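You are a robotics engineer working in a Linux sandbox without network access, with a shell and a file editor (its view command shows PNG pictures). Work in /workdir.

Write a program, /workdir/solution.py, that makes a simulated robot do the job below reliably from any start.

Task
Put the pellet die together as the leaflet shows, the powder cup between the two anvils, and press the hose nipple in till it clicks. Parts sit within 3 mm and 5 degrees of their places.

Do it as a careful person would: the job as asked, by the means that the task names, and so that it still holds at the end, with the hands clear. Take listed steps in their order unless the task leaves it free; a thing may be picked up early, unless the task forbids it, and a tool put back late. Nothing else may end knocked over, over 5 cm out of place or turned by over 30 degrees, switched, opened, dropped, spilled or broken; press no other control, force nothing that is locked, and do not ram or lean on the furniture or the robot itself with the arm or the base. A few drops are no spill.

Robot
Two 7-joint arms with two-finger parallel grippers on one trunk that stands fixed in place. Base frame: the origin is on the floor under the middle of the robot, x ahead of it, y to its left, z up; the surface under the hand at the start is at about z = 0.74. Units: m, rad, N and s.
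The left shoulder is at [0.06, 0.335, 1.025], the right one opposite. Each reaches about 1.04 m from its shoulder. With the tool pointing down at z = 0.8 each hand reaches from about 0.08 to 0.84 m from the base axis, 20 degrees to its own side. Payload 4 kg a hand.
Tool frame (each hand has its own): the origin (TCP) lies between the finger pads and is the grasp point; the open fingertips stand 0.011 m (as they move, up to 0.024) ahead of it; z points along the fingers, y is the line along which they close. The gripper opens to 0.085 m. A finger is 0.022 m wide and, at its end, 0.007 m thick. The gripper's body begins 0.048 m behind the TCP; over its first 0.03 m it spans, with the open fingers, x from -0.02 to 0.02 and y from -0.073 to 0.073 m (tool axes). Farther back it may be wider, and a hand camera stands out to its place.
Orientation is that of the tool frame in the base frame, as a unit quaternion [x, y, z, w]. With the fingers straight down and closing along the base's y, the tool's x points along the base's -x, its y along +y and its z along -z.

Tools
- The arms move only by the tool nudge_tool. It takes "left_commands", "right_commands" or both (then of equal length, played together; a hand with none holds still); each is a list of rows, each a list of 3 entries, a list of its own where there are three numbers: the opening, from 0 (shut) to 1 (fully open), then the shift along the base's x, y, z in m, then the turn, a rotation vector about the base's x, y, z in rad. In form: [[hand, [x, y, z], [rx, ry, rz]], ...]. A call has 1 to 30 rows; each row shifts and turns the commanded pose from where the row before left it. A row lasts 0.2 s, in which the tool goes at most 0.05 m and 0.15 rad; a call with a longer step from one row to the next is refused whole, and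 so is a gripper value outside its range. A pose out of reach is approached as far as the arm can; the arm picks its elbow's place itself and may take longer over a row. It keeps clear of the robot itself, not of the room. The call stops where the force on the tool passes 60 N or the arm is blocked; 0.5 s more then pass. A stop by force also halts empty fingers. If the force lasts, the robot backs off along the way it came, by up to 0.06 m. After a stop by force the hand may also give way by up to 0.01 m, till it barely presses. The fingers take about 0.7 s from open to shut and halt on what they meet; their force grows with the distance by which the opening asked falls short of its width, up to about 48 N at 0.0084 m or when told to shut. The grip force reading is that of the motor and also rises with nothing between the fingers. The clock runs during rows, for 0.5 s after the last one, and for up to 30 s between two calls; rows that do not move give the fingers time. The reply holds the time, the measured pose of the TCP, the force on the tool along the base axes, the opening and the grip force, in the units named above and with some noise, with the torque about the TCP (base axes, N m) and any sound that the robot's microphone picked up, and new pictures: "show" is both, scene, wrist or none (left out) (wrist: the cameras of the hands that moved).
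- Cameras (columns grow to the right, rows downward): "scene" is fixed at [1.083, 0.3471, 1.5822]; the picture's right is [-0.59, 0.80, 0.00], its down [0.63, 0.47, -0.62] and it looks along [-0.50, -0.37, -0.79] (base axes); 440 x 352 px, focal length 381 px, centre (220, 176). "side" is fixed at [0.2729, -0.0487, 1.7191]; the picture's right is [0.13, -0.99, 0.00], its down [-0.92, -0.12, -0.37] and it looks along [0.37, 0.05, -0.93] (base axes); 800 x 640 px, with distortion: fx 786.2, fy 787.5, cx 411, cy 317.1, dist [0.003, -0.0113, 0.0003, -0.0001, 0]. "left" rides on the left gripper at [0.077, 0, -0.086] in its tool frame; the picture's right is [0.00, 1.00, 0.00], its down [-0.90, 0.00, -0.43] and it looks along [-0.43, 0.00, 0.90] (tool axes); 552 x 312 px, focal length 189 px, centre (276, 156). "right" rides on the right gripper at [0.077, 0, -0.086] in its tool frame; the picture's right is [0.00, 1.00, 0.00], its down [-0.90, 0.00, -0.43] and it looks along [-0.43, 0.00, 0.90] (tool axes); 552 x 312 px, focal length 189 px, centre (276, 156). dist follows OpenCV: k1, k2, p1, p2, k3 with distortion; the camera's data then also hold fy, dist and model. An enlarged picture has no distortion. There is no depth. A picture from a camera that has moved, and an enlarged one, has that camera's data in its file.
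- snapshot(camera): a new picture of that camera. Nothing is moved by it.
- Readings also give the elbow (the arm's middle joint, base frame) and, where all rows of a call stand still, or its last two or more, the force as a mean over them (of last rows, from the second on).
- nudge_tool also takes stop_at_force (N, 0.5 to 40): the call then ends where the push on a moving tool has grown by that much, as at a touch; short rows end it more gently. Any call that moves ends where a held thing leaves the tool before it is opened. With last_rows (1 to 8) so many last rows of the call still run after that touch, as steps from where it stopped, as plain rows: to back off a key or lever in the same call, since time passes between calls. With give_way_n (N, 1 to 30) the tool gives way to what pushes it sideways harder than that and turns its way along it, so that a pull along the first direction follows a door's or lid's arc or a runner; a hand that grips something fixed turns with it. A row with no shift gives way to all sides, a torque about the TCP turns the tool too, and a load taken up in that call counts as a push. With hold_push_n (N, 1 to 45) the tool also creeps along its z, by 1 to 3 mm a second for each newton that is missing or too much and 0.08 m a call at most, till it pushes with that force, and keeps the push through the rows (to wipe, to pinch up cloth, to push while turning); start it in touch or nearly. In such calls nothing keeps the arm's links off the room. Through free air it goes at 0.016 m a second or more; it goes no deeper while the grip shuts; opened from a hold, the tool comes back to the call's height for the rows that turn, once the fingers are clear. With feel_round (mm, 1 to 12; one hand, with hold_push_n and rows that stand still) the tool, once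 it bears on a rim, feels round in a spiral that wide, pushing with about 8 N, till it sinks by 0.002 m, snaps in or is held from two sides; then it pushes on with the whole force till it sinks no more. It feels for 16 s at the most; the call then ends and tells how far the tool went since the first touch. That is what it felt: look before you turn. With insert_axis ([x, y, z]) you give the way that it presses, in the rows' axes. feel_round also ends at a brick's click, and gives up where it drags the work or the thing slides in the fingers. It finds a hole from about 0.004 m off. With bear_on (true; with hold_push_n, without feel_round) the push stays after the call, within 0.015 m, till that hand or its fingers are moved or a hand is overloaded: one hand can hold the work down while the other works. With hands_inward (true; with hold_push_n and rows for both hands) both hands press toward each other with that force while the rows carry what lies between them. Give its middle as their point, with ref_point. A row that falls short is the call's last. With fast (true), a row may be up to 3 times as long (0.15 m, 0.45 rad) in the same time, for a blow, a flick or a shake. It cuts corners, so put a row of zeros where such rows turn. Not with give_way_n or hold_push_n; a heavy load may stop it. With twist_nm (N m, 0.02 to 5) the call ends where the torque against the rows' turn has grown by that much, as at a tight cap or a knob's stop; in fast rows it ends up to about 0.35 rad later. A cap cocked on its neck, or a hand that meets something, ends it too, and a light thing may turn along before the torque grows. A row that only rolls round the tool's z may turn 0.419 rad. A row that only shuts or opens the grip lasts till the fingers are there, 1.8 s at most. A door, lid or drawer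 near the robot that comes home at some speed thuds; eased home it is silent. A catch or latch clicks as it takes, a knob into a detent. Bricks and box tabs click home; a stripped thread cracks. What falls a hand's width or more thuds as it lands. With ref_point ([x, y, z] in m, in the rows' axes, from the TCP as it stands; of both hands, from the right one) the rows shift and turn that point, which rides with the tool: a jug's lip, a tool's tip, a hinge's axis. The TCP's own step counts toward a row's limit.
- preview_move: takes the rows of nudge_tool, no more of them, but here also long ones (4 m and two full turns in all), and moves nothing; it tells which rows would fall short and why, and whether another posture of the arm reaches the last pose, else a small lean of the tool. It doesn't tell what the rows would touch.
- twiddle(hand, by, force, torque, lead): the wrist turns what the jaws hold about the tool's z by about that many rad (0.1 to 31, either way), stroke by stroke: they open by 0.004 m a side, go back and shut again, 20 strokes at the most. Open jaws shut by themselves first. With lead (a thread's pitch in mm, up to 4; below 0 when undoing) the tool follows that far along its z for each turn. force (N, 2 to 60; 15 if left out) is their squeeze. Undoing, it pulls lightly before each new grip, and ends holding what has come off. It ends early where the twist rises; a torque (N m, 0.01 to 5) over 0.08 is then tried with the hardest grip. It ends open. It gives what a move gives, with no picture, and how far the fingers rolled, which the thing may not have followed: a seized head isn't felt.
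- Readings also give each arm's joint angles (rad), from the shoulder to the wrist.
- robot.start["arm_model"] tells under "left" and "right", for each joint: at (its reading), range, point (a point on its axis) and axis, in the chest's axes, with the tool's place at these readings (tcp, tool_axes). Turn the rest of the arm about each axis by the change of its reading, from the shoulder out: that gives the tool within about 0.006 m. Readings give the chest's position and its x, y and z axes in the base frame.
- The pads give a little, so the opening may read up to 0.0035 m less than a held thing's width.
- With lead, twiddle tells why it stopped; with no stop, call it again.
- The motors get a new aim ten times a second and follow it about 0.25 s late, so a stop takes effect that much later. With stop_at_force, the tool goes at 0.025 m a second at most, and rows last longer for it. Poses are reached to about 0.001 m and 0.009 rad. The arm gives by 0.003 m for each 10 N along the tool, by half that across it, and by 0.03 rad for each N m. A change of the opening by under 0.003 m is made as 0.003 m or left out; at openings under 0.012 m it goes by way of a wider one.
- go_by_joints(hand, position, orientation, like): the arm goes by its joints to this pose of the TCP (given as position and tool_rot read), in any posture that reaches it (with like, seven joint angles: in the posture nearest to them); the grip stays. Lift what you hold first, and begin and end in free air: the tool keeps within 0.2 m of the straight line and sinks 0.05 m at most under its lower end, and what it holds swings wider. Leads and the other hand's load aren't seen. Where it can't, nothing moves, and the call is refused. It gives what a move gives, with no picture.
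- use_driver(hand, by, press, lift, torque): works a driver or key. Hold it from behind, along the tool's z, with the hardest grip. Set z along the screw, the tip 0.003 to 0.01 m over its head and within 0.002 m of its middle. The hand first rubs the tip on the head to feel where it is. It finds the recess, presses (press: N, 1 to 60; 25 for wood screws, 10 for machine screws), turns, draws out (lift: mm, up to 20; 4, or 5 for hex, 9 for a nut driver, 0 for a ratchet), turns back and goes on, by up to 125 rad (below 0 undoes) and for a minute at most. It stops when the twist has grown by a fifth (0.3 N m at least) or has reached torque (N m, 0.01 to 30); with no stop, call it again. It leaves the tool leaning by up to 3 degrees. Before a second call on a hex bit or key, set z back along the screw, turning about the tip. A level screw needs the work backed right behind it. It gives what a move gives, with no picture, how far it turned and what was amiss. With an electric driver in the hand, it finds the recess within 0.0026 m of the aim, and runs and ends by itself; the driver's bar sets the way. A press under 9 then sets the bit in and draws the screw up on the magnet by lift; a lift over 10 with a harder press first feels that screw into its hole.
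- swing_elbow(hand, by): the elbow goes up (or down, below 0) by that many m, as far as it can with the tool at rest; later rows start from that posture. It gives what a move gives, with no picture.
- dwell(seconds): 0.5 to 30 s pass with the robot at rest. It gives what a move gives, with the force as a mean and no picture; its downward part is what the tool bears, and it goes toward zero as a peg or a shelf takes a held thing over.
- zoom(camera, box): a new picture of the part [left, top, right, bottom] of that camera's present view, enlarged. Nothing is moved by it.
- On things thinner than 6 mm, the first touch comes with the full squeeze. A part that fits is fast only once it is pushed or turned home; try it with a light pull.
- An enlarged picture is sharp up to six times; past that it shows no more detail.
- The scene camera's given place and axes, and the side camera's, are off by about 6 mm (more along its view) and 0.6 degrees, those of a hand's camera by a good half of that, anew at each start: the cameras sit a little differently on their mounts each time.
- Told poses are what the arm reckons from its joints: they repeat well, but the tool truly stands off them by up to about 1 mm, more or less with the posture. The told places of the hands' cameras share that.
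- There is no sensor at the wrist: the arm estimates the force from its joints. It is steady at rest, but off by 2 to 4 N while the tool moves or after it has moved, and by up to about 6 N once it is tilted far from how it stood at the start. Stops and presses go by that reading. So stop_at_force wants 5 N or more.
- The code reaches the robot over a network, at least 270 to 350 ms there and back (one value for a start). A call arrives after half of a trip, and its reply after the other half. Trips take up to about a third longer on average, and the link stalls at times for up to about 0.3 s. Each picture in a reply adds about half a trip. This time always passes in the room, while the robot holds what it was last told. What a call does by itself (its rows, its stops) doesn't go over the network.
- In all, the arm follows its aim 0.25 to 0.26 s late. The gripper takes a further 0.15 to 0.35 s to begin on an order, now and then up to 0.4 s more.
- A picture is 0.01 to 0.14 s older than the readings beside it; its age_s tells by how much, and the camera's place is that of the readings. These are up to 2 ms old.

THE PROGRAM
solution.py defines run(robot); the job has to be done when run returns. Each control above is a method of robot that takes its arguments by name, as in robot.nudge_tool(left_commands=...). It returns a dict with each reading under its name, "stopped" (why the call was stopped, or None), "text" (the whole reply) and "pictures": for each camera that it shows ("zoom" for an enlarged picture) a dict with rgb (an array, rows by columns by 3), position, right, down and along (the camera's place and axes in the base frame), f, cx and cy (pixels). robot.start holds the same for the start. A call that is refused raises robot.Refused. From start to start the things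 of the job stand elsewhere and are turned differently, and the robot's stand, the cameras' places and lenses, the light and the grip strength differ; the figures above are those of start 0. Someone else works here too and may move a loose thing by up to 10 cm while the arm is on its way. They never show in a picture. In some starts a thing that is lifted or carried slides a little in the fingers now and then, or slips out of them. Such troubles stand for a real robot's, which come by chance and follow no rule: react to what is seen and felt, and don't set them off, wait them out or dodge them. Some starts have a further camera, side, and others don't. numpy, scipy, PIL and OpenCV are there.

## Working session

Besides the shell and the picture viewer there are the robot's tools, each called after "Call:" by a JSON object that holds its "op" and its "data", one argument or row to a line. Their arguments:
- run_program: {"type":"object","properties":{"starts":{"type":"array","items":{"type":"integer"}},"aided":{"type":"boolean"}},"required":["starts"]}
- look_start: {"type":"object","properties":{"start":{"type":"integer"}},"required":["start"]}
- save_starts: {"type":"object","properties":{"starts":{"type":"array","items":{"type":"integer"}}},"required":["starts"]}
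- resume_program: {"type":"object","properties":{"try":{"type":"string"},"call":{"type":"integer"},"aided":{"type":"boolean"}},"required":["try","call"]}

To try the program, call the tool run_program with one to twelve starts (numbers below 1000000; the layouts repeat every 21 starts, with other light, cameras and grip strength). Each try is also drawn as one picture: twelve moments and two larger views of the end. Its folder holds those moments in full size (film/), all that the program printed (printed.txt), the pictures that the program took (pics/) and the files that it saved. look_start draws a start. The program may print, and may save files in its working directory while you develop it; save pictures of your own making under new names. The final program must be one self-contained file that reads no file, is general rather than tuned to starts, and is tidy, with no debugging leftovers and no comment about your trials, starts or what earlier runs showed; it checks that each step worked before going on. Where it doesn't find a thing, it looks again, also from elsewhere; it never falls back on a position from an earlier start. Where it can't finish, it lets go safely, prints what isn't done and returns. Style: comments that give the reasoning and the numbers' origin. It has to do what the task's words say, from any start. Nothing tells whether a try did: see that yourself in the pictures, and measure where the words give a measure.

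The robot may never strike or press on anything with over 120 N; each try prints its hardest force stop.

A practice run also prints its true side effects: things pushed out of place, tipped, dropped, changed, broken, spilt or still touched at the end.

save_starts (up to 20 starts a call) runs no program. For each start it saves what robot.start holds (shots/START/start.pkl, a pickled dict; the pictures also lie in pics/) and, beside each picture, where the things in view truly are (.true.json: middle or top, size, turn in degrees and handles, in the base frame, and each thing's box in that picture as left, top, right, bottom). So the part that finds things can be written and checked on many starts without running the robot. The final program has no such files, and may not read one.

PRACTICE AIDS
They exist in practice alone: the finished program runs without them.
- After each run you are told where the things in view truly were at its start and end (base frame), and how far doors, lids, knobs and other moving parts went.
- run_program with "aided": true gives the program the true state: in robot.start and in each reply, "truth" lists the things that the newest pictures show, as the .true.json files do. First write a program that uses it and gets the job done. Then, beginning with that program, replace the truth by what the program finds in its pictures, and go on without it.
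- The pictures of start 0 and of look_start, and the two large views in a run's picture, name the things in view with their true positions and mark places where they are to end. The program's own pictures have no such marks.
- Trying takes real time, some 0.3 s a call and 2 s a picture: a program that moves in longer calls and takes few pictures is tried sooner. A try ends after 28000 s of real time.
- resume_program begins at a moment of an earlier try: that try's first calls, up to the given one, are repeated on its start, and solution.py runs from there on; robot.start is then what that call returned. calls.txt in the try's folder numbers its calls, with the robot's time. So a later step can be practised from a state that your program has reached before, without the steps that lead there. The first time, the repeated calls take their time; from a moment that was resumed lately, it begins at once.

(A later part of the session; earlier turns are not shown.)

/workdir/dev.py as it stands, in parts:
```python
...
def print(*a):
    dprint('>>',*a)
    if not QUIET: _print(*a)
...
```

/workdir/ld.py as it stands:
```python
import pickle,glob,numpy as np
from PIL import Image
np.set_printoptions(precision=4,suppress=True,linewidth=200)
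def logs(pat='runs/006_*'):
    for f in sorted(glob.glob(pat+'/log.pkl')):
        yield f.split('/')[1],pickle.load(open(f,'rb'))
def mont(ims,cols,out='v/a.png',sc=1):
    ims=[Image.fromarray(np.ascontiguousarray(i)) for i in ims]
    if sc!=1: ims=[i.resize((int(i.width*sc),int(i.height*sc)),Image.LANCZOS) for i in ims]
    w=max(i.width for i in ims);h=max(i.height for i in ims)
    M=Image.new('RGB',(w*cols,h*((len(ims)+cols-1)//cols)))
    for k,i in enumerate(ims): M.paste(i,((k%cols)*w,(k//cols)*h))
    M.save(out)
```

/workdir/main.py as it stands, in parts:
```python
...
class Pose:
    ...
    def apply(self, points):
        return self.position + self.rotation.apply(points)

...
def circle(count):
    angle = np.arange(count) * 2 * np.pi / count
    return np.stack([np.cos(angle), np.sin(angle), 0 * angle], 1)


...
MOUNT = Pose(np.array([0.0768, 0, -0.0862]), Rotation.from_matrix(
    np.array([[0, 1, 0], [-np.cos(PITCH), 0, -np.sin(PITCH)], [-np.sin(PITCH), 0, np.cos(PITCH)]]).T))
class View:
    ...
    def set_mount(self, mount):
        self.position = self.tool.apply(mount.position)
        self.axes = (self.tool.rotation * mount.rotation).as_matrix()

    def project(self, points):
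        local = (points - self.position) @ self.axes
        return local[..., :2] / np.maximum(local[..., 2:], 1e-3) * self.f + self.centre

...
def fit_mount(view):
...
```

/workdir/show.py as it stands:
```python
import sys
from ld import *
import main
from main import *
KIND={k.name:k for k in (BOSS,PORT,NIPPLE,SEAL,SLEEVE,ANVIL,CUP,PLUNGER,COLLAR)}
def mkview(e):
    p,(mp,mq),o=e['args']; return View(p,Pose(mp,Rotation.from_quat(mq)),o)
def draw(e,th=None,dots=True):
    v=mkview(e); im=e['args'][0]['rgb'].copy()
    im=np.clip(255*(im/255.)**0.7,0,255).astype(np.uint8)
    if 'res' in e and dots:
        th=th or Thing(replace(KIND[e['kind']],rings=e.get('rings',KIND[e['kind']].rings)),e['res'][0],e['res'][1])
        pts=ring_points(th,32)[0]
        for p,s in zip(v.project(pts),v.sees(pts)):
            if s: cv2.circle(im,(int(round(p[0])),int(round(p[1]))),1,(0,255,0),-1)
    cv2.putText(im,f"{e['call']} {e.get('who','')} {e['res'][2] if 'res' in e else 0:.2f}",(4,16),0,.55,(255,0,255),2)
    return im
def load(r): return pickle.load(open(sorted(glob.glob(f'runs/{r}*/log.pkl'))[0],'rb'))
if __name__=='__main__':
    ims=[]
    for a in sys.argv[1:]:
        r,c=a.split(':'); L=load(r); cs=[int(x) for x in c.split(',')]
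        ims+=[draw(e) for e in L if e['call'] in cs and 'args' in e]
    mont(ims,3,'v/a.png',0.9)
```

Call:
{"op": "run_program", "data": {
  "starts": [4,64,65,66,67,68,69,70,71,72,73,74],
  "aided": true
}}

```text
start 4: the program ran to its end; ended at 564 s after 346 calls; force stops 0; side effects: none; picture: runs/021_start4/film.png
truly, at the start (base frame, m): die base middle [0.696, 0.068, 0.758], turned -105.0 degrees; base seal middle [0.709, 0.34, 0.756], turned -99.0 degrees; die sleeve middle [0.665, 0.216, 0.769], turned 144.0 degrees; sealing collar middle [0.686, 0.417, 0.751], turned 104.0 degrees; die anvil middle [0.705, -0.108, 0.753], turned -90.0 degrees; die anvil middle [0.765, -0.185, 0.753], turned -90.0 degrees; garnet powder cup middle [0.679, -0.179, 0.752], turned 103.0 degrees; die plunger middle [0.811, 0.048, 0.765], turned 121.0 degrees; hose nipple middle [0.765, -0.11, 0.77], turned -90.0 degrees
truly, at the end (base frame, m): die base middle [0.696, 0.068, 0.758], turned -105.0 degrees; base seal middle [0.696, 0.068, 0.764], turned -159.0 degrees; die sleeve middle [0.696, 0.068, 0.796], turned 132.0 degrees; sealing collar middle [0.685, 0.417, 0.751], turned 104.0 degrees; die anvil middle [0.696, 0.068, 0.783], turned -73.0 degrees; die anvil middle [0.765, -0.185, 0.753], turned -90.0 degrees; garnet powder cup middle [0.681, -0.175, 0.762], turned 152.0 degrees; die plunger middle [0.811, 0.048, 0.765], turned 121.0 degrees; hose nipple middle [0.683, 0.02, 0.773], turned -78.0 degrees; sleeve board middle [0.765, 0.363, 0.747], turned -99.0 degrees
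Trying again: the left hand was held up on its way.
Trying again: the base seal has left the fingers.
Trying again: the right hand was held up on its way.
Trying again: the powder cup has left the fingers.
Trying again: the powder cup is not to be seen.
Trying again: the powder cup is not to be seen.
Trying again: the powder cup is not to be seen.
Trying again: the powder cup is not to be seen.
Trying again: the powder cup is not to be seen.
"solution.py", line 799, in fit
    raise Trouble(f"the {step.kind.name} could not be fitted")
<run_path>.Trouble: the powder cup could not be fitted

start 64: the program ran to its end; ended at 496 s after 321 calls; force stops 0; side effects: none; picture: runs/021_start64/film.png
truly, at the start (base frame, m): die base middle [0.71, -0.08, 0.758], turned -101.0 degrees; base seal middle [0.7, 0.171, 0.756], turned -77.0 degrees; die sleeve middle [0.827, 0.033, 0.769], turned -129.0 degrees; sealing collar middle [0.771, 0.322, 0.745], turned -11.0 degrees; die anvil middle [0.684, -0.262, 0.753], turned -87.0 degrees; die anvil middle [0.748, -0.336, 0.753], turned -87.0 degrees; garnet powder cup middle [0.681, -0.34, 0.752], turned -87.0 degrees; die plunger middle [0.831, -0.132, 0.765], turned -79.0 degrees; hose nipple middle [0.744, -0.261, 0.77], turned -87.0 degrees; sleeve board middle [0.744, 0.214, 0.747], turned -77.0 degrees; anvil board middle [0.741, -0.301, 0.75], turned -87.0 degrees
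truly, at the end (base frame, m): die base middle [0.71, -0.08, 0.758], turned -101.0 degrees; base seal middle [0.711, -0.08, 0.764], turned 44.0 degrees; die sleeve middle [0.71, -0.08, 0.796], turned -141.0 degrees; sealing collar middle [0.711, -0.08, 0.83], turned -48.0 degrees; die anvil middle [0.71, -0.08, 0.809], turned -68.0 degrees; die anvil middle [0.71, -0.079, 0.783], turned -67.0 degrees; garnet powder cup middle [0.711, -0.08, 0.796], turned -69.0 degrees; die plunger middle [0.711, -0.08, 0.841], turned -70.0 degrees; hose nipple middle [0.701, -0.129, 0.773], turned -68.0 degrees; anvil board middle [0.741, -0.302, 0.75], turned -87.0 degrees; sleeve board middle [0.744, 0.215, 0.747], turned -78.0 degrees
Trying again: the right hand was held up on its way.
Trying again: the hose nipple has left the fingers.
Trying again: the left hand was held up on its way.
Trying again: the base seal has left the fingers.
Trying again: the left hand was held up on its way.
Trying again: the sealing collar has left the fingers.

start 65: the program ran to its end; ended at 216 s after 135 calls; force stops 0; side effects: none; picture: runs/021_start65/film.png
truly, at the start (base frame, m): die base middle [0.727, 0.058, 0.758], turned -81.0 degrees; base seal middle [0.709, 0.309, 0.756], turned -93.0 degrees; die sleeve middle [0.691, 0.189, 0.769], turned 179.0 degrees; sealing collar middle [0.618, 0.22, 0.745], turned -90.0 degrees; die anvil middle [0.727, -0.101, 0.753], turned 60.0 degrees; die anvil middle [0.77, -0.188, 0.753], turned -91.0 degrees; garnet powder cup middle [0.703, -0.187, 0.752], turned -91.0 degrees; die plunger middle [0.556, -0.034, 0.765], turned -121.0 degrees; hose nipple middle [0.771, -0.113, 0.77], turned -91.0 degrees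; anvil board middle [0.765, -0.153, 0.75], turned -91.0 degrees; sleeve board middle [0.763, 0.338, 0.747], turned -93.0 degrees
truly, at the end (base frame, m): die base middle [0.727, 0.058, 0.758], turned -81.0 degrees; base seal middle [0.709, 0.309, 0.756], turned -93.0 degrees; die sleeve middle [0.691, 0.189, 0.769], turned 179.0 degrees; sealing collar middle [0.618, 0.22, 0.745], turned -90.0 degrees; die anvil middle [0.727, -0.101, 0.753], turned 60.0 degrees; die anvil middle [0.77, -0.188, 0.753], turned -91.0 degrees; garnet powder cup middle [0.703, -0.187, 0.752], turned -91.0 degrees; die plunger middle [0.556, -0.034, 0.765], turned -121.0 degrees; hose nipple middle [0.734, 0.008, 0.773], turned -81.0 degrees; anvil board middle [0.765, -0.153, 0.75], turned -91.0 degrees; leaflet middle [0.997, 0.079, 0.873], turned -87.0 degrees; sleeve board middle [0.763, 0.338, 0.747], turned -93.0 degrees
Trying again: the hose nipple does not go in.
Trying again: the hose nipple does not go in.
Trying again: the hose nipple does not go home.
Trying again: the hose nipple does not go home.
Trying again: the hose nipple does not go home.
Trying again: the hose nipple does not go home.
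solution.py", line 799, in fit
    raise Trouble(f"the {step.kind.name} could not be fitted")
<run_path>.Trouble: the hose nipple could not be fitted

start 66: the program ran to its end; ended at 521 s after 257 calls; force stops 0; side effects: die sleeve is still touched; die cup is still touched; picture: runs/021_start66/film.png
truly, at the start (base frame, m): die base middle [0.713, 0.034, 0.758], turned -67.0 degrees; base seal middle [0.652, 0.225, 0.756], turned -84.0 degrees; die sleeve middle [0.619, 0.434, 0.769], turned 176.0 degrees; sealing collar middle [0.793, 0.237, 0.751], turned -135.0 degrees; die anvil middle [0.655, -0.158, 0.753], turned -90.0 degrees; die anvil middle [0.715, -0.235, 0.753], turned -90.0 degrees; garnet powder cup middle [0.66, -0.226, 0.752], turned -54.0 degrees; die plunger middle [0.593, -0.032, 0.765], turned 129.0 degrees; hose nipple middle [0.715, -0.16, 0.77], turned -90.0 degrees; anvil board middle [0.71, -0.2, 0.75], turned -90.0 degrees; sleeve board middle [0.701, 0.262, 0.747], turned -84.0 degrees
truly, at the end (base frame, m): die base middle [0.713, 0.034, 0.758], turned -67.0 degrees; base seal middle [0.713, 0.035, 0.764], turned -115.0 degrees; die sleeve middle [0.712, 0.035, 0.796], turned 135.0 degrees; sealing collar middle [0.793, 0.237, 0.751], turned -135.0 degrees; die anvil middle [0.712, 0.035, 0.783], turned -73.0 degrees; die anvil middle [0.715, -0.235, 0.753], turned -90.0 degrees; garnet powder cup middle [0.714, 0.033, 0.831], turned -38.0 degrees; die plunger middle [0.593, -0.032, 0.765], turned 129.0 degrees; hose nipple middle [0.732, -0.012, 0.773], turned -81.0 degrees; anvil board middle [0.71, -0.2, 0.75], turned -90.0 degrees; sleeve board middle [0.701, 0.262, 0.747], turned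 -84.0 degrees; leaflet middle [0.98, 0.01, 0.873], turned -84.0 degrees
Trying again: the hose nipple has left the fingers.
Trying again: the die anvil does not go in.
Trying again: the die anvil does not go in.
Trying again: the powder cup does not go in.
Trying again: the powder cup does not go in.
Trying again: the powder cup does not go in.
Trying again: the powder cup does not go in.
Trying again: the powder cup does not go in.
Trying again: the powder cup does not go in.
Trying again: the powder cup does not go in.
"solution.py", line 799, in fit
    raise Trouble(f"the {step.kind.name} could not be fitted")
<run_path>.Trouble: the powder cup could not be fitted

start 67: the program ran to its end; ended at 359 s after 227 calls; force stops 0; side effects: none; picture: runs/021_start67/film.png
truly, at the start (base frame, m): die base middle [0.696, 0.068, 0.758], turned -105.0 degrees; base seal middle [0.709, 0.34, 0.756], turned -99.0 degrees; die sleeve middle [0.665, 0.216, 0.769], turned 144.0 degrees; sealing collar middle [0.686, 0.417, 0.751], turned 104.0 degrees; die anvil middle [0.705, -0.108, 0.753], turned -90.0 degrees; die anvil middle [0.765, -0.185, 0.753], turned -90.0 degrees; garnet powder cup middle [0.679, -0.179, 0.752], turned 103.0 degrees; die plunger middle [0.811, 0.048, 0.765], turned 121.0 degrees; hose nipple middle [0.765, -0.11, 0.77], turned -90.0 degrees; anvil board middle [0.76, -0.15, 0.75], turned -90.0 degrees; sleeve board middle [0.766, 0.364, 0.747], turned -99.0 degrees
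truly, at the end (base frame, m): die base middle [0.696, 0.068, 0.758], turned -105.0 degrees; base seal middle [0.696, 0.068, 0.764], turned -131.0 degrees; die sleeve middle [0.696, 0.068, 0.796], turned 132.0 degrees; sealing collar middle [0.695, 0.068, 0.83], turned 74.0 degrees; die anvil middle [0.696, 0.068, 0.783], turned -73.0 degrees; die anvil middle [0.696, 0.068, 0.809], turned -70.0 degrees; garnet powder cup middle [0.696, 0.068, 0.796], turned 123.0 degrees; die plunger middle [0.695, 0.068, 0.841], turned 120.0 degrees; hose nipple middle [0.683, 0.02, 0.773], turned -79.0 degrees; sleeve board middle [0.766, 0.364, 0.747], turned -99.0 degrees; anvil board middle [0.76, -0.15, 0.75], turned -90.0 degrees
Trying again: the die anvil is no longer where it was.

start 68: the program ran to its end; ended at 454 s after 274 calls; force stops 0; side effects: none; picture: runs/021_start68/film.png
truly, at the start (base frame, m): die base middle [0.712, -0.081, 0.758], turned -78.0 degrees; base seal middle [0.659, 0.191, 0.756], turned -92.0 degrees; die sleeve middle [0.774, 0.311, 0.773], turned 141.0 degrees; sealing collar middle [0.588, 0.213, 0.748], turned 164.0 degrees; die anvil middle [0.646, -0.272, 0.753], turned -77.0 degrees; die anvil middle [0.722, -0.333, 0.753], turned -77.0 degrees; garnet powder cup middle [0.642, -0.343, 0.752], turned 19.0 degrees; die plunger middle [0.529, -0.227, 0.765], turned 83.0 degrees; hose nipple middle [0.705, -0.26, 0.77], turned -77.0 degrees; sleeve board middle [0.713, 0.221, 0.747], turned -92.0 degrees; anvil board middle [0.71, -0.3, 0.75], turned -77.0 degrees
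truly, at the end (base frame, m): die base middle [0.712, -0.081, 0.758], turned -78.0 degrees; base seal middle [0.712, -0.081, 0.764], turned -128.0 degrees; die sleeve middle [0.712, -0.081, 0.796], turned 135.0 degrees; sealing collar middle [0.713, -0.08, 0.83], turned 140.0 degrees; die anvil middle [0.712, -0.081, 0.783], turned -61.0 degrees; die anvil middle [0.712, -0.08, 0.809], turned -45.0 degrees; garnet powder cup middle [0.713, -0.081, 0.796], turned 38.0 degrees; die plunger middle [0.712, -0.08, 0.841], turned 91.0 degrees; hose nipple middle [0.723, -0.13, 0.773], turned -65.0 degrees; anvil board middle [0.71, -0.3, 0.75], turned -77.0 degrees; sleeve board middle [0.713, 0.221, 0.747], turned -92.0 degrees
Trying again: the die sleeve is no longer where it was.

start 69: the program ran to its end; ended at 361 s after 218 calls; force stops 0; side effects: none; picture: runs/021_start69/film.png
truly, at the start (base frame, m): die base middle [0.722, 0.028, 0.758], turned -110.0 degrees; base seal middle [0.644, 0.27, 0.756], turned -95.0 degrees; die sleeve middle [0.576, 0.141, 0.769], turned 165.0 degrees; sealing collar middle [0.808, 0.309, 0.751], turned -139.0 degrees; die anvil middle [0.653, -0.139, 0.753], turned -111.0 degrees; die anvil middle [0.681, -0.233, 0.753], turned -111.0 degrees; garnet powder cup middle [0.619, -0.209, 0.752], turned -111.0 degrees; die plunger middle [0.67, 0.167, 0.765], turned -34.0 degrees; hose nipple middle [0.709, -0.163, 0.77], turned -111.0 degrees; anvil board middle [0.689, -0.198, 0.75], turned -111.0 degrees; sleeve board middle [0.699, 0.297, 0.747], turned -95.0 degrees
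truly, at the end (base frame, m): die base middle [0.722, 0.027, 0.758], turned -110.0 degrees; base seal middle [0.723, 0.027, 0.765], turned -129.0 degrees; die sleeve middle [0.722, 0.027, 0.796], turned 161.0 degrees; sealing collar middle [0.722, 0.027, 0.83], turned -162.0 degrees; die anvil middle [0.722, 0.027, 0.783], turned -97.0 degrees; die anvil middle [0.722, 0.027, 0.809], turned -96.0 degrees; garnet powder cup middle [0.722, 0.027, 0.796], turned -97.0 degrees; die plunger middle [0.722, 0.027, 0.841], turned -42.0 degrees; hose nipple middle [0.705, -0.02, 0.773], turned -99.0 degrees; sleeve board middle [0.698, 0.297, 0.747], turned -95.0 degrees; anvil board middle [0.689, -0.199, 0.75], turned -111.0 degrees
Trying again: the die plunger is no longer where it was.

start 70: the program ran to its end; ended at 361 s after 227 calls; force stops 0; side effects: none; picture: runs/021_start70/film.png
truly, at the start (base frame, m): die base middle [0.679, 0.026, 0.758], turned -106.0 degrees; base seal middle [0.614, 0.281, 0.756], turned -99.0 degrees; die sleeve middle [0.797, 0.15, 0.769], turned -65.0 degrees; sealing collar middle [0.789, 0.39, 0.745], turned 142.0 degrees; die anvil middle [0.651, -0.171, 0.753], turned 59.0 degrees; die anvil middle [0.715, -0.235, 0.753], turned -90.0 degrees; garnet powder cup middle [0.648, -0.235, 0.752], turned -90.0 degrees; die plunger middle [0.527, -0.193, 0.765], turned -160.0 degrees; hose nipple middle [0.715, -0.16, 0.77], turned -90.0 degrees; anvil board middle [0.71, -0.2, 0.75], turned -90.0 degrees; sleeve board middle [0.671, 0.304, 0.747], turned -99.0 degrees
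truly, at the end (base frame, m): die base middle [0.679, 0.026, 0.758], turned -106.0 degrees; base seal middle [0.679, 0.026, 0.764], turned -130.0 degrees; die sleeve middle [0.679, 0.027, 0.796], turned -77.0 degrees; sealing collar middle [0.679, 0.027, 0.83], turned 110.0 degrees; die anvil middle [0.679, 0.026, 0.783], turned 76.0 degrees; die anvil middle [0.679, 0.026, 0.809], turned -68.0 degrees; garnet powder cup middle [0.679, 0.027, 0.796], turned -71.0 degrees; die plunger middle [0.679, 0.027, 0.841], turned -138.0 degrees; hose nipple middle [0.665, -0.022, 0.773], turned -78.0 degrees; sleeve board middle [0.673, 0.307, 0.747], turned -98.0 degrees; anvil board middle [0.71, -0.2, 0.75], turned -90.0 degrees

start 71: the program ran to its end; ended at 471 s after 305 calls; force stops 0; side effects: none; picture: runs/021_start71/film.png
truly, at the start (base frame, m): die base middle [0.655, -0.011, 0.758], turned -61.0 degrees; base seal middle [0.674, 0.196, 0.756], turned -96.0 degrees; die sleeve middle [0.538, 0.119, 0.769], turned 159.0 degrees; sealing collar middle [0.787, 0.369, 0.745], turned -87.0 degrees; die anvil middle [0.639, -0.191, 0.753], turned -152.0 degrees; die anvil middle [0.7, -0.287, 0.753], turned -95.0 degrees; garnet powder cup middle [0.633, -0.282, 0.752], turned -95.0 degrees; die plunger middle [0.779, -0.025, 0.765], turned -60.0 degrees; hose nipple middle [0.706, -0.212, 0.77], turned -95.0 degrees; sleeve board middle [0.729, 0.223, 0.747], turned -96.0 degrees
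truly, at the end (base frame, m): die base middle [0.655, -0.011, 0.758], turned -61.0 degrees; base seal middle [0.656, -0.011, 0.764], turned -146.0 degrees; die sleeve middle [0.655, -0.011, 0.796], turned 153.0 degrees; sealing collar middle [0.655, -0.011, 0.83], turned -130.0 degrees; die anvil middle [0.655, -0.011, 0.809], turned -134.0 degrees; die anvil middle [0.655, -0.011, 0.783], turned -58.0 degrees; garnet powder cup middle [0.655, -0.011, 0.796], turned -72.0 degrees; die plunger middle [0.655, -0.011, 0.841], turned -57.0 degrees; hose nipple middle [0.68, -0.054, 0.773], turned -81.0 degrees; anvil board middle [0.698, -0.252, 0.75], turned -95.0 degrees; sleeve board middle [0.728, 0.221, 0.747], turned -95.0 degrees
Trying again: the base seal has left the fingers.
Trying again: the die anvil is no longer where it was.
Trying again: the die plunger has left the fingers.

start 72: the program ran to its end; ended at 417 s after 255 calls; force stops 0; side effects: none; picture: runs/021_start72/film.png
truly, at the start (base frame, m): die base middle [0.685, 0.053, 0.758], turned -93.0 degrees; base seal middle [0.648, 0.254, 0.756], turned -91.0 degrees; die sleeve middle [0.778, 0.234, 0.775], turned -133.0 degrees; sealing collar middle [0.616, 0.43, 0.745], turned 13.0 degrees; die anvil middle [0.644, -0.154, 0.753], turned 92.0 degrees; die anvil middle [0.697, -0.236, 0.753], turned -84.0 degrees; garnet powder cup middle [0.631, -0.243, 0.752], turned -84.0 degrees; die plunger middle [0.784, -0.246, 0.771], turned -100.0 degrees; hose nipple middle [0.689, -0.161, 0.77], turned -84.0 degrees; sleeve board middle [0.701, 0.285, 0.747], turned -91.0 degrees; anvil board middle [0.689, -0.201, 0.75], turned -84.0 degrees
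truly, at the end (base frame, m): die base middle [0.685, 0.053, 0.758], turned -93.0 degrees; base seal middle [0.685, 0.053, 0.764], turned -125.0 degrees; die sleeve middle [0.685, 0.053, 0.796], turned -149.0 degrees; sealing collar middle [0.685, 0.054, 0.83], turned -21.0 degrees; die anvil middle [0.685, 0.054, 0.783], turned 99.0 degrees; die anvil middle [0.685, 0.054, 0.809], turned -60.0 degrees; garnet powder cup middle [0.685, 0.054, 0.796], turned -56.0 degrees; die plunger middle [0.685, 0.054, 0.841], turned -75.0 degrees; hose nipple middle [0.682, 0.003, 0.773], turned -71.0 degrees; sleeve board middle [0.701, 0.285, 0.747], turned -91.0 degrees; anvil board middle [0.689, -0.201, 0.75], turned -84.0 degrees
Trying again: the right hand was held up on its way.
Trying again: the die anvil has left the fingers.
Trying again: the die anvil is no longer where it was.

start 73: the program ran to its end; ended at 333 s after 208 calls; force stops 0; side effects: none; picture: runs/021_start73/film.png
truly, at the start (base frame, m): die base middle [0.694, 0.143, 0.758], turned -88.0 degrees; base seal middle [0.632, 0.377, 0.756], turned -88.0 degrees; die sleeve middle [0.797, 0.102, 0.769], turned 41.0 degrees; sealing collar middle [0.556, 0.239, 0.745], turned -87.0 degrees; die anvil middle [0.655, -0.058, 0.753], turned -90.0 degrees; die anvil middle [0.715, -0.135, 0.753], turned -90.0 degrees; garnet powder cup middle [0.648, -0.135, 0.752], turned -90.0 degrees; die plunger middle [0.577, -0.255, 0.765], turned 145.0 degrees; hose nipple middle [0.715, -0.06, 0.77], turned -90.0 degrees; sleeve board middle [0.683, 0.411, 0.747], turned -88.0 degrees; anvil board middle [0.71, -0.1, 0.75], turned -90.0 degrees
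truly, at the end (base frame, m): die base middle [0.694, 0.143, 0.758], turned -88.0 degrees; base seal middle [0.694, 0.143, 0.764], turned -121.0 degrees; die sleeve middle [0.694, 0.143, 0.796], turned 41.0 degrees; sealing collar middle [0.693, 0.144, 0.83], turned -92.0 degrees; die anvil middle [0.694, 0.143, 0.809], turned -70.0 degrees; die anvil middle [0.694, 0.143, 0.783], turned -72.0 degrees; garnet powder cup middle [0.693, 0.143, 0.796], turned -72.0 degrees; die plunger middle [0.694, 0.143, 0.841], turned 180.0 degrees; hose nipple middle [0.695, 0.093, 0.773], turned -74.0 degrees; sleeve board middle [0.683, 0.411, 0.747], turned -88.0 degrees; anvil board middle [0.71, -0.1, 0.75], turned -90.0 degrees

start 74: the program ran to its end; ended at 344 s after 222 calls; force stops 0; side effects: none; picture: runs/021_start74/film.png
truly, at the start (base frame, m): die base middle [0.696, -0.016, 0.758], turned -68.0 degrees; base seal middle [0.618, 0.162, 0.756], turned -96.0 degrees; die sleeve middle [0.67, 0.333, 0.769], turned 34.0 degrees; sealing collar middle [0.898, 0.23, 0.745], turned 21.0 degrees; die anvil middle [0.645, -0.257, 0.753], turned -96.0 degrees; die anvil middle [0.697, -0.339, 0.753], turned -96.0 degrees; garnet powder cup middle [0.63, -0.332, 0.752], turned -96.0 degrees; die plunger middle [0.722, -0.169, 0.765], turned 14.0 degrees; hose nipple middle [0.704, -0.265, 0.77], turned -96.0 degrees; anvil board middle [0.695, -0.304, 0.75], turned -96.0 degrees; sleeve board middle [0.673, 0.188, 0.747], turned -96.0 degrees
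truly, at the end (base frame, m): die base middle [0.696, -0.016, 0.758], turned -68.0 degrees; base seal middle [0.696, -0.015, 0.764], turned -118.0 degrees; die sleeve middle [0.696, -0.016, 0.796], turned 5.0 degrees; sealing collar middle [0.696, -0.016, 0.83], turned -1.0 degrees; die anvil middle [0.696, -0.016, 0.783], turned -81.0 degrees; die anvil middle [0.696, -0.016, 0.809], turned -64.0 degrees; garnet powder cup middle [0.695, -0.016, 0.796], turned -60.0 degrees; die plunger middle [0.696, -0.016, 0.841], turned 26.0 degrees; hose nipple middle [0.715, -0.062, 0.773], turned -80.0 degrees; anvil board middle [0.695, -0.304, 0.75], turned -96.0 degrees; sleeve board middle [0.673, 0.188, 0.747], turned -96.0 degrees
```

```bash
cd /workdir; ./lg 021_start65 | sed -n '/PLAN hose/,$p' | sed -n '8,62p' | cut -c1-240
```

```text
#27 t48.3 r n3 ask0.0  [0.7691 -0.1127 0.8113] F [-0.3 0.1 -0.3] o 0.0155 g 55.8 
#28 MEAS check_hold nipple ok sup 0.82 top [ 0.7707 -0.1125  0.8101] d [0.  0.2 2.2] lean 0.1 err [-0.3  0.5 -3.4] tt 0
#29 t51.3 r n8 ask0.0  [0.6866 -0.014 0.8579] F [0.1 0.7 -0.4] o 0.0155 g 55.5 
#30 MEAS check_hold nipple ok sup 0.70 top [ 0.6874 -0.014   0.8558] d [-0.1 -0.1 -0.4] lean 0.6 err [-1.6  0.8 -3.7] tt 1
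#31 MEAS insert port ok sup 1.00 top [0.7338 0.0095 0.7586] d [-1.1  1.6 -3.4] lean 0.0 
#32 t54.9 r n5 ask0.0  [0.7335 0.0082 0.8025] F [1.3 -1.8 -0.4] o 0.0155 g 55.8 
#33 MEAS check_hold nipple ok sup 0.75 top [0.734  0.0087 0.8006] d [0.  0.  0.2] lean 0.1 err [-1.   0.7 -3.9] tt 0
#34 t56.4 r n1 ask0.0  [0.7328 0.0093 0.8016] F [1.0 -1.0 -1.1] o 0.0155 g 55.9 
#35 t57.4 r n1 ask0.0  [0.7327 0.0092 0.8023] F [0.4 -1.0 -1.2] o 0.0155 g 55.7 
PEEK 35 [('nipple' [0.735 0.009 0.784] 0)]
#36 t59.6 r n7 ask0.0 {'saf': 7} [0.733 0.0089 0.7921] F [-0.4 0.7 -0.2] o 0.0155 g 55.6 stopped in row 7 (right hand): FORCE
#37 t61.3 r n4 ask0.0 {'saf': 7} [0.7333 0.0093 0.7921] F [-0.6 0.0 -0.2] o 0.0155 g 55.9 stopped in row 4 (right hand): FORCE
#38 t69.9 r n10 ask0.0 {'hold_push_n': 8 'feel_round': 3} [0.7321 0.0077 0.7921] F [0.1 -0.9 1.2] o 0.0155 g 55.5 the right tool went since the first touch: [-0.0015 -0.0012 0.0001] | stopped in row 10 (right hand): it sank and bears again 
>> Trying again: the hose nipple does not go in.
#39 t71.9 r n6 ask0.0  [0.6857 -0.0123 0.8578] F [2.2 0.0 -1.2] o 0.0155 g 55.6 
#40 MEAS check_hold nipple ok sup 0.72 top [ 0.6867 -0.0122  0.8561] d [-0.2 -0.1  0.1] lean 0.6 err [-1.1  0.9 -3.4] tt 1
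#41 MEAS insert port ok sup 1.00 top [0.7332 0.009  0.7585] d [-0.6 -0.5 -0.1] lean 0.0 
#42 t75.2 r n4 ask0.0  [0.7326 0.0084 0.8018] F [0.5 1.8 -0.2] o 0.0155 g 56.5 
#43 MEAS check_hold nipple ok sup 0.77 top [0.7332 0.0083 0.8004] d [-0.  -0.  -0.1] lean 0.2 err [-0.7  0.4 -3.1] tt 0
PEEK 43 [('nipple' [0.734 0.008 0.783] 0)]
#44 t77.8 r n7 ask0.0 {'saf': 7} [0.7328 0.0087 0.7924] F [0.8 -1.7 -0.1] o 0.0155 g 56.4 stopped in row 7 (right hand): FORCE
#45 t79.4 r n4 ask0.0 {'saf': 7} [0.7328 0.0088 0.7924] F [1.7 -0.4 -0.5] o 0.0155 g 55.8 stopped in row 4 (right hand): FORCE
#46 t84.9 r n10 ask0.0 {'hold_push_n': 8 'feel_round': 3} [0.7317 0.0078 0.7923] F [-0.2 0.7 -0.8] o 0.0155 g 55.4 the right tool went since the first touch: [-0.0013 -0.0011 0.0001] | stopped in row 10 (right hand): it sank and bears again
>> Trying again: the hose nipple does not go in.
#47 t87.0 r n6 ask0.0  [0.6841 -0.0134 0.8579] F [1.1 0.1 -1.6] o 0.0155 g 55.7 
#48 MEAS check_hold nipple ok sup 0.77 top [ 0.6848 -0.0127  0.8559] d [-0.2 -0.1 -0.2] lean 0.8 err [-0.9  0.4 -3.6] tt 1
#49 MEAS insert port ok sup 1.00 top [0.7328 0.0089 0.7586] d [-0.4 -0.1  0.1] lean 0.0 
#50 t89.9 r n5 ask0.0  [0.7331 0.0086 0.8022] F [-0.2 1.2 1.4] o 0.0155 g 55.6 
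#51 MEAS check_hold nipple ok sup 0.73 top [0.7332 0.0088 0.8009] d [-0. -0. -0.] lean 0.4 err [-0.7  0.9 -3.6] tt 0
#52 t92.1 r n1 ask0.0  [0.7322 0.0089 0.8018] F [-0.3 0.9 -0.7] o 0.0155 g 55.6 
PEEK 52 [('nipple' [0.734 0.009 0.783] 1)]
#53 t94.4 r n7 ask0.0 {'saf': 7} [0.7329 0.0088 0.7921] F [0.4 0.1 0.0] o 0.0155 g 55.4 stopped in row 7 (right hand): FORCE
#54 t96.1 r n4 ask0.0 {'saf': 7} [0.7327 0.0088 0.7921] F [0.6 1.1 -0.3] o 0.0155 g 55.6 stopped in row 4 (right hand): FORCE
PEEK 54 [('nipple' [0.734 0.008 0.774] 0)]
#55 t97.4 r n1 ask24.0  [0.7327 0.0089 0.792] F [0.6 1.3 -0.6] o 0.0245 g 0.0 
PEEK 55 [('nipple' [0.734 0.008 0.774] 0)]
#56 t99.0 r n4 ask24.0  [0.7315 0.0088 0.8269] F [0.1 -0.1 0.3] o 0.0245 g 0.1 
#57 t100.8 r n4 ask50.0  [0.6844 -0.0138 0.8444] F [1.4 0.0 -1.1] o 0.0505 g 0.1 
#58 MEAS inspect nipple ok sup 0.97 top [0.733  0.0092 0.7923] d [0.2 0.2 2.7] lean 0.3 err [-1.1  1.2 -2.2] tt 0
PEEK 58 [('nipple' [0.734 0.008 0.774] 0)]
#59 t105.4 r n16 ask50.0  [0.5591 -0.4006 0.9795] F [0.9 0.6 -0.3] o 0.0505 g 0.0 
SQUARE left [-36.   8.]
#60 t109.9 l n18 ask0.0  [0.6849 0.0477 0.8568] F [-1.1 1.3 -0.1] o 0.0 g 44.3 
#61 MEAS press nipple ok sup 1.00 top [0.733  0.0082 0.7953] d [ 0.  -1.   2.9] lean 0.1 err [-1.   0.1  0.8] tt 0
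#62 t112.1 l n3 ask0.0  [0.7296 0.0105 0.8283] F [0.0 -1.5 -1.2] o 0.0 g 44.4 
#63 t113.1 l n1 ask0.0  [0.7297 0.0105 0.8285] F [-0.1 -1.0 -0.7] o 0.0 g 44.5 
#64 t114.2 l n1 ask0.0  [0.7297 0.0105 0.8284] F [0.0 -0.9 -0.7] o 0.0 g 44.4 
#65 t115.2 l n1 ask0.0  [0.7297 0.0105 0.8284] F [0.0 -1.1 -0.8] o 0.0 g 44.8 
#66 t117.5 l n5 ask0.0 {'saf': 6} [0.731 0.0105 0.8184] F [-0.7 -0.2 1.5] o 0.0 g 45.9 stopped in row 5 (left hand): FORCE
#67 t120.3 l n10 ask0.0 {'hold_push_n': 18 'give_way_n': 3} [0.7314 0.01 0.8181] F [-6.0 0.4 16.6] o 0.0 g 46.0 
#68 t123.1 l n10 ask0.0 {'hold_push_n': 24 'give_way_n': 3} [0.7309 0.0104 0.8179] F [-5.3 0.7 24.1] o 0.0 g 45.5 
#69 t126.0 l n10 ask0.0 {'hold_push_n': 30 'give_way_n': 3} [0.7306 0.0101 0.8176] F [-5.5 1.2 30.4] o 0.0 g 46.2 
#70 t128.8 l n10 ask0.0 {'hold_push_n': 36 'give_way_n': 3} [0.7308 0.0104 0.8175] F [-6.5 1.2 36.6] o 0.0 g 45.5 
#71 t132.1 l n10 ask0.0 {'hold_push_n': 42 'give_way_n': 3} [0.7302 0.0116 0.817] F [-2.5 0.6 3.0] o 0.0 g 45.7 heard: snap | stops so far: 1 | stopped in row 10 (left hand): the arm was blocked; the commanded pose is now the measured one
#72 t134.0 l n5 ask0.0  [0.7307 0.0104 0.8561] F [0.3 -0.9 -1.0] o 0.0 g 43.7 stops so far: 1
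```

```bash
cd /workdir && ./lg 021_start66 | sed -n '/PLAN die anvil/,$p' | sed -n '9,75p' | cut -c1-240 | grep -v " n1 "
```

```text
#145 MEAS check_hold anvil ok sup 0.86 top [ 0.6539 -0.158   0.7789] d [ 0.6 -0.2  2.1] lean 0.4 err [-1.1  0.  -3.1] tt 0
#146 t239.5 r n10 ask26.0  [0.6679 0.0083 0.8698] F [0.1 -0.5 0.0] o 0.0314 g 30.0 
#147 MEAS check_hold anvil ok sup 0.88 top [0.669  0.0085 0.8509] d [-0.1 -0.  -0.3] lean 0.3 err [-0.9 -0.5 -3.1] tt 0
#148 MEAS insert sleeve ok sup 0.91 top [0.7121 0.0337 0.8226] d [-0.4 -0.4 -2.7] lean 0.1 err [-0.8 -0.4 -2.4] tt 0
#149 t242.1 r n3 ask26.0  [0.7114 0.0324 0.8562] F [0.2 -0.2 0.1] o 0.0314 g 30.0 
#150 MEAS check_hold anvil ok sup 0.86 top [0.7121 0.0333 0.8387] d [0.  0.  0.1] lean 0.7 err [-0.9 -0.7 -3.3] tt 0
PEEK 152 [('anvil' [0.713 0.034 0.835] 1)]
#153 t246.7 r n6 ask26.0 {'saf': 7} [0.7112 0.0329 0.8505] F [-0.8 0.7 1.0] o 0.0314 g 29.6 stopped in row 6 (right hand): FORCE
#154 t248.3 r n4 ask26.0 {'saf': 7} [0.7117 0.0328 0.8505] F [0.6 -0.6 1.5] o 0.0314 g 30.3 stopped in row 3 (right hand): FORCE
#155 t265.9 r n10 ask26.0 {'hold_push_n': 8 'feel_round': 3} [0.7105 0.0312 0.8508] F [3.9 3.3 6.1] o 0.0314 g 30.2 the right tool went since the first touch: [-0.001 -0.0017 0.0005]
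>> Trying again: the die anvil does not go in.
#156 t267.5 r n4 ask26.0  [0.6653 0.0043 0.8586] F [1.7 0.1 -1.0] o 0.0314 g 30.1 
#158 MEAS check_hold anvil ok sup 0.81 top [0.6684 0.0088 0.8483] d [-0.  -0.  -0.2] lean 0.5 err [-0.6 -0.2 -3.7] tt 1
#159 MEAS insert sleeve ok sup 0.89 top [0.7123 0.0337 0.8225] d [ 0.1  0.1 -0.1] lean 0.0 err [-0.7 -0.3 -2.5] tt 0
#160 t271.4 r n4 ask26.0  [0.7116 0.0333 0.8567] F [1.6 -1.1 -1.2] o 0.0314 g 29.9 
#161 MEAS check_hold anvil ok sup 0.77 top [0.712  0.0342 0.8385] d [-0.  0. -0.] lean 0.2 err [-1.  -0.8 -3.5] tt 0
PEEK 161 [('anvil' [0.713 0.035 0.835] 0)]
#162 t274.0 r n6 ask26.0 {'saf': 7} [0.7115 0.0331 0.8502] F [-0.3 -0.1 -0.8] o 0.0314 g 30.1 stopped in row 6 (right hand): FORCE
#163 t275.7 r n4 ask26.0 {'saf': 7} [0.7115 0.0332 0.8502] F [0.4 0.2 -0.8] o 0.0314 g 30.3 stopped in row 4 (right hand): FORCE
#164 t293.1 r n10 ask26.0 {'hold_push_n': 8 'feel_round': 3} [0.7097 0.0335 0.8504] F [1.7 -1.6 8.7] o 0.0314 g 30.9 the right tool went since the first touch: [-0.0019 0.0001 0.0001]
>> Trying again: the die anvil does not go in.
#165 t294.7 r n4 ask26.0  [0.6653 0.008 0.8586] F [1.2 -1.0 -0.5] o 0.0314 g 30.4 
#167 MEAS check_hold anvil ok sup 0.83 top [0.6688 0.0085 0.8484] d [ 0.  -0.   0.1] lean 1.0 err [-0.1 -0.4 -3.6] tt 1
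#168 MEAS insert sleeve ok sup 0.90 top [0.7116 0.0341 0.8226] d [-0.7  0.4  0.1] lean 0.1 err [-0.4 -0.9 -2.4] tt 0
#169 t298.4 r n3 ask26.0  [0.7105 0.034 0.856] F [0.3 -0.3 -0.4] o 0.0314 g 30.3 
#170 MEAS check_hold anvil ok sup 0.85 top [0.7107 0.0341 0.8344] d [-0.1 -0.  -3.9] lean 0.4 err [-1.2 -0.9 -3.6] tt 0
PEEK 173 [('anvil' [0.711 0.035 0.835] 1)]
#174 t304.5 r n6 ask26.0 {'saf': 7} [0.7116 0.0336 0.8503] F [0.2 -1.6 0.7] o 0.0314 g 30.2 stopped in row 6 (right hand): FORCE
PEEK 174 [('anvil' [0.712 0.035 0.825] 1)]
PEEK 175 [('anvil' [0.713 0.035 0.783] 0)]
#176 t308.0 r n4 ask40.0  [0.7111 0.0338 0.8825] F [1.3 0.0 -1.5] o 0.0407 g 0.0 
#177 t309.6 r n3 ask50.0  [0.6685 0.0094 0.8609] F [1.0 0.9 0.4] o 0.05 g 0.0 
#178 MEAS inspect anvil ok sup 0.96 top [0.7122 0.0344 0.7876] d [ 0.6  0.3 -0.1] lean 4.6 err [-0.6 -1.1 -2.4] tt 0
PEEK 178 [('anvil' [0.713 0.035 0.783] 0)]
PLAN powder cup right [10. 16.]
#179 t313.1 r n10 ask44.0  [0.6115 -0.2356 0.8608] F [0.2 0.0 1.5] o 0.044 g 0.1 
#180 MEAS aim_at cup ok sup 1.00 top [ 0.6595 -0.226   0.7563] d [-0.8  0.  -2.7] lean 1.7 err [-0.5 -0.2 -1.7] tt 0
#181 t315.8 r n6 ask44.0  [0.6592 -0.2253 0.7897] F [1.0 0.7 1.1] o 0.044 g 0.1 
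#182 MEAS aim_at cup ok sup 0.99 top [ 0.6594 -0.2261  0.7556] d [-0.  -0.1 -0.7] lean 0.1 err [-0.6 -0.1 -2.4] tt 0
#183 t318.4 r n6 ask44.0 {'saf': 8} [0.6581 -0.2266 0.7745] F [1.8 -0.2 0.7] o 0.044 g 0.1 
#185 t321.3 r n3 ask28.5  [0.6581 -0.2261 0.798] F [0.6 0.1 0.6] o 0.0318 g 19.5 
#186 MEAS check_hold cup ok sup 0.98 top [ 0.6594 -0.2263  0.7778] d [ 0.2 -0.2  2.2] lean 0.1 err [-0.6 -0.3 -3.2] tt 0
#187 t325.2 r n12 ask28.5  [0.6662 0.0083 0.8653] F [1.6 1.1 -0.1] o 0.0318 g 19.5 
#188 MEAS check_hold cup ok sup 0.96 top [0.6678 0.0089 0.8456] d [-0.  -0.  -0.2] lean 0.4 err [-0.1 -0.1 -2.4] tt 0
#189 MEAS insert sleeve ok sup 1.00 top [0.712  0.0343 0.8224] d [ 0.4  0.1 -0.3] lean 0.1 err [-0.9 -0.7 -2.6] tt 0
#190 t328.0 r n4 ask28.5  [0.7115 0.0329 0.8556] F [0.0 -0.1 0.3] o 0.0318 g 19.0 
#191 MEAS check_hold cup ok sup 0.90 top [0.7119 0.0335 0.8359] d [0. 0. 0.] lean 0.1 err [-1.1 -0.4 -3.1] tt 0
PEEK 194 [('cup' [0.712 0.035 0.833] 0)]
#195 t333.6 r n6 ask28.5 {'saf': 7} [0.7112 0.0333 0.8505] F [0.0 -1.9 2.7] o 0.0318 g 19.1 stopped in row 5 (right hand): FORCE
#196 t335.1 r n4 ask28.5 {'saf': 7} [0.7113 0.0334 0.8505] F [0.9 -1.2 1.8] o 0.0318 g 19.5 stopped in row 4 (right hand): FORCE
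#197 t352.6 r n10 ask28.5 {'hold_push_n': 8 'feel_round': 3} [0.7102 0.0316 0.8506] F [4.8 2.8 6.8] o 0.0318 g 19.8 the right tool went since the first touch: [-0.0013 -0.0018 0.0005]
>> Trying again: the powder cup does not go in.
#198 t354.2 r n4 ask28.5  [0.6647 0.0053 0.8576] F [0.5 -1.3 0.3] o 0.0318 g 19.1 
#200 MEAS check_hold cup ok sup 0.96 top [0.6688 0.0095 0.846 ] d [ 0.  0. -0.] lean 1.4 err [-0.3 -0.5 -3. ] tt 1
```

```bash
cd /workdir && ls runs/021_start65/pics | head -8; cat runs/021_start65/pics/$(ls runs/021_start65/pics | grep json | sed -n 6p); cat > cal.py <<'EOF'
import json,sys
from show import *
def calview(run,side):
    n={'left':'002','right':'004'}[side]
    fs=sorted(glob.glob(f'{run}/pics/*zoom*.png'))[0 if side=='left' else 1]
    p=json.load(open(fs[:-4]+'.json')); p={k:(np.array(v) if isinstance(v,list) else v) for k,v in p.items()}; p['rgb']=np.array(Image.open(fs).convert('RGB'))
    return p
def zerr(run,side):
    L=pickle.load(open(run+'/log.pkl','rb')); mounts=[]; out=[]
    for e in L:
        if e['tag']!='meas': continue
        mp=tuple(e['args'][1][0])
        if mp not in mounts: mounts.append(mp)
        if mounts.index(mp)!=(side=='right') or e['who'] not in('aim_at','insert') or not e['ok']: continue
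        K=KIND[e['kind']]; tr=[t for t in (e['truth'] or []) if K.name in t['name']]
        if not tr: continue
        d=min([e['res'][0]-e['res'][1]*K.height/2-np.array(t['centre']) for t in tr],key=np.linalg.norm)
        out.append(d*1e3)
    return np.median(out,0) if out else np.full(3,np.nan)
if __name__=='__main__':
  for run in sorted(glob.glob('runs/019*')+glob.glob('runs/021*')):
    s=run[5:]
    for side in('left','right'):
        v=View(calview(run,side),MOUNT,0.0853); m,sup=fit_mount(v)
        s+=f" | {((m.position-MOUNT.position)*1e3).round(1)} {np.degrees((m.rotation*MOUNT.rotation.inv()).as_rotvec()).round(2)} s{sup:.2f} e{zerr(run,side).round(1)}"
    print(s)
EOF
python cal.py
```

```text
000_left.json
000_left.png
000_right.json
000_right.png
000_scene.json
000_scene.png
000_side.json
000_side.png
{"position": [0.6293, -0.1992, 1.167], "right": [0.0041, -1.0, 0.0047], "down": [-0.9999, -0.0041, 0.0121], "along": [-0.0121, -0.0049, -0.9999], "f": 473.1, "cx": 276.0, "cy": 16.0, "age_s": 0.036}019_start4 | [-4.  -4.2  1.4] [-0.02  0.01  0.05] s1.00 e[-0.8  1.1 -0.6] | [ 1.7 -1.3  2.3] [-0.07  0.04  0.09] s1.00 e[-0.5 -0.3  0.6]
019_start47 | [3.  0.6 0.5] [ 0.24  0.03 -0.13] s1.00 e[-1.1  0.  -0.3] | [-1.9 -1.1  0.6] [ 0.03 -0.03 -0.03] s1.00 e[-0.2  0.7 -0.2]
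019_start54 | [ 0.4 -1.3  1.3] [-0.27 -0.01  0.32] s1.00 e[-1.  -0.9 -0.1] | [0.3 2.  0.7] [-0.02  0.01  0.01] s1.00 e[0.6 0.1 0.4]
019_start55 | [ 0.2 -1.2 -2.3] [-0.04 -0.05  0.07] s1.00 e[-0.8  0.4  0.2] | [-2.6  1.1  5.2] [0.02 0.03 0.09] s1.00 e[ 0.2  1.  -0.2]
019_start56 | [ 3.   0.1 -5.8] [-0.29 -0.03  0.25] s1.00 e[-0.3 -0.3  0.2] | [-1.   0.1  6.9] [-0.01 -0.01  0.05] s1.00 e[ 1.1 -0.1  1.7]
019_start57 | [-1.4 -0.4  0.2] [ 0.12 -0.06 -0.17] s1.00 e[-0.1  0.3  0.1] | [ 1.2  0.4 -6.6] [-0.07 -0.03  0.05] s1.00 e[-0.1 -0.5 -0.7]
019_start58 | [-0.1  0.4  2.9] [ 0.12  0.04 -0.19] s1.00 e[0.3 0.5 1. ] | [ 1.8  0.3 -1.4] [ 0.11  0.03 -0.03] s1.00 e[-0.6 -0.5 -0.3]
019_start59 | [-2.   1.8  3.9] [-0.25  0.03  0.2 ] s1.00 e[-0.6  0.6 -0.1] | [ 4.5  2.  -3.8] [-0.07 -0.02  0.02] s1.00 e[ 0.1 -0.4 -0.5]
019_start60 | [0.6 1.1 3. ] [-0.02  0.   -0.02] s1.00 e[-0.5  0.1  0.3] | [-2.6  0.1  6.5] [-0.11 -0.03  0.05] s1.00 e[ 0.2 -0.3 -0.1]
019_start61 | [ 1.  -3.8  0.4] [ 0.14 -0.01 -0.06] s1.00 e[-0.6  0.1 -0.2] | [ 3.7  2.7 -3.9] [ 0.06  0.01 -0.04] s1.00 e[-0.3  0.4 -0.6]
019_start62 | [ 4.1  3.8 -4.7] [-0.16 -0.04  0.09] s1.00 e[ 0.2 -0.6  0.2] | [ 0.8 -2.2 -4.6] [-0.11 -0.01  0.13] s1.00 e[-0.3 -1.   1.5]
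019_start63 | [ 0.7 -3.  -1. ] [ 0.11 -0.01 -0.05] s1.00 e[-0.2 -0.1 -0.3] | [-0.3  2.7 -0.6] [-0.16 -0.01  0.19] s1.00 e[-0.4 -0.9  1.1]
021_start4 | [-4.1 -4.2  1.4] [-0.02  0.02  0.05] s1.00 e[-1.   0.9 -0.4] | [ 1.7 -1.3  2.3] [-0.06  0.04  0.09] s1.00 e[-0.5 -0.3  0.4]
021_start64 | [-0.9 -0.4 -2.4] [ 0.12 -0.06 -0.08] s1.00 e[ 0.3  1.4 -0.3] | [ 3.9  0.2 -6.3] [-0.05 -0.01  0.08] s1.00 e[-0.   0.3 -0.5]
021_start65 | [-4.4  2.9  8.9] [-0.15 -0.01  0.09] s1.00 e[nan nan nan] | [ 5.   2.1 -6.5] [ 0.32  0.   -0.32] s1.00 e[-0.8  0.5 -1.6]
021_start66 | [-1.4 -0.2  1.4] [-0.32 -0.01  0.16] s1.00 e[-0.4 -0.1  0.2] | [ 1.9 -0.6 -8.1] [ 0.12 -0.07 -0.11] s1.00 e[-0.5 -0.3 -2.5]
021_start67 | [-0.8 -2.6 -1.3] [ 0.1  -0.03  0.03] s1.00 e[-0.6 -0.2  0.1] | [-1.  -2.4  1.2] [-0.09 -0.    0.18] s1.00 e[ 0.1 -0.1 -0.1]
021_start68 | [-1.8 -1.4 -0.2] [ 0.09 -0.01 -0.07] s1.00 e[-0.4 -0.4  0.2] | [ 3.6 -4.7 -5. ] [ 0.19 -0.06 -0.11] s1.00 e[ 0.5  0.2 -0.2]
021_start69 | [ 1.4 -1.6 -1.8] [ 0.12  0.01 -0.05] s1.00 e[-0.6 -0.5 -0. ] | [-2.9 -0.4  6.6] [0.07 0.02 0.04] s1.00 e[-0.   0.1  0.4]
021_start70 | [-1.8 -3.5  4.3] [-0.06  0.03  0.1 ] s1.00 e[-0.8  1.5 -0.1] | [-1.4 -1.1 -2.2] [ 0.1  -0.05 -0.04] s1.00 e[-0.4 -0.6 -0.3]
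021_start71 | [-2.6 -1.1  5. ] [-0.12  0.02  0.19] s0.96 e[-0.9  0.2 -0.1] | [-0.7 -0.3  2.3] [ 0.07 -0.03 -0.02] s1.00 e[-0.7 -0.4 -0.2]
021_start72 | [ 2.6 -1.9 -1.6] [-0.05 -0.01  0.11] s1.00 e[-0.6  0.4 -0.5] | [ 0.4 -0.3 -2.5] [ 0.05 -0.03 -0.02] s1.00 e[-0.5  0.1 -0.2]
021_start73 | [-1.5 -1.5  5.5] [-0.27  0.02  0.23] s1.00 e[-0.7  0.3 -0. ] | [-1.7 -1.8  5.4] [ 0.15 -0.03 -0.13] s1.00 e[ 0.3 -0.4 -0.3]
021_start74 | [-0.8 -4.5 -4.9] [ 0.14 -0.05 -0.07] s1.00 e[ 0.3  0.  -0.1] | [-1.6  2.2  2.2] [-0.03 -0.    0.03] s1.00 e[-0.1  0.5 -0.1]
```

```bash
cd /workdir && python - <<'EOF'
from cal import *
ims=[]
for run,side in(('021_start66','right'),('021_start65','right'),('019_start56','right'),('019_start62','right')):
    p=calview('runs/'+run,side); v=View(p,MOUNT,0.0853); m,sup=fit_mount(v); v.set_mount(m)
    S=5; im=cv2.resize(np.clip(255*(p['rgb']/255.)**0.6,0,255).astype(np.uint8),None,fx=S,fy=S,interpolation=cv2.INTER_CUBIC)
    for y in(-.04265,.04265):
        for a,b in np.array([[[-0.006,y,0.011],[0.005,y,0.011]],[[-0.011,y,0.006],[-0.011,y,-0.016]],[[0.011,y,0.006],[0.011,y,-0.016]]]):
            for q in v.project(v.tool.apply(a+np.linspace(0,1,6)[:,None]*(b-a))): cv2.circle(im,tuple(((q+.5)*S).astype(int)),2,(0,255,0),-1)
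        c=((v.project(v.tool.apply([0,y,0]))+.5)*S).astype(int)
        crop=np.zeros((640,360,3),np.uint8); x0=max(c[0]-180,0); y0=max(c[1]-320,0); t=im[y0:y0+640,x0:x0+360]; crop[:t.shape[0],:t.shape[1]]=t; ims.append(crop)
    print(p['f'])
mont(ims,4,'v/a.png',0.9)
EOF
```

```text
473.1
473.1
473.1
473.1
```

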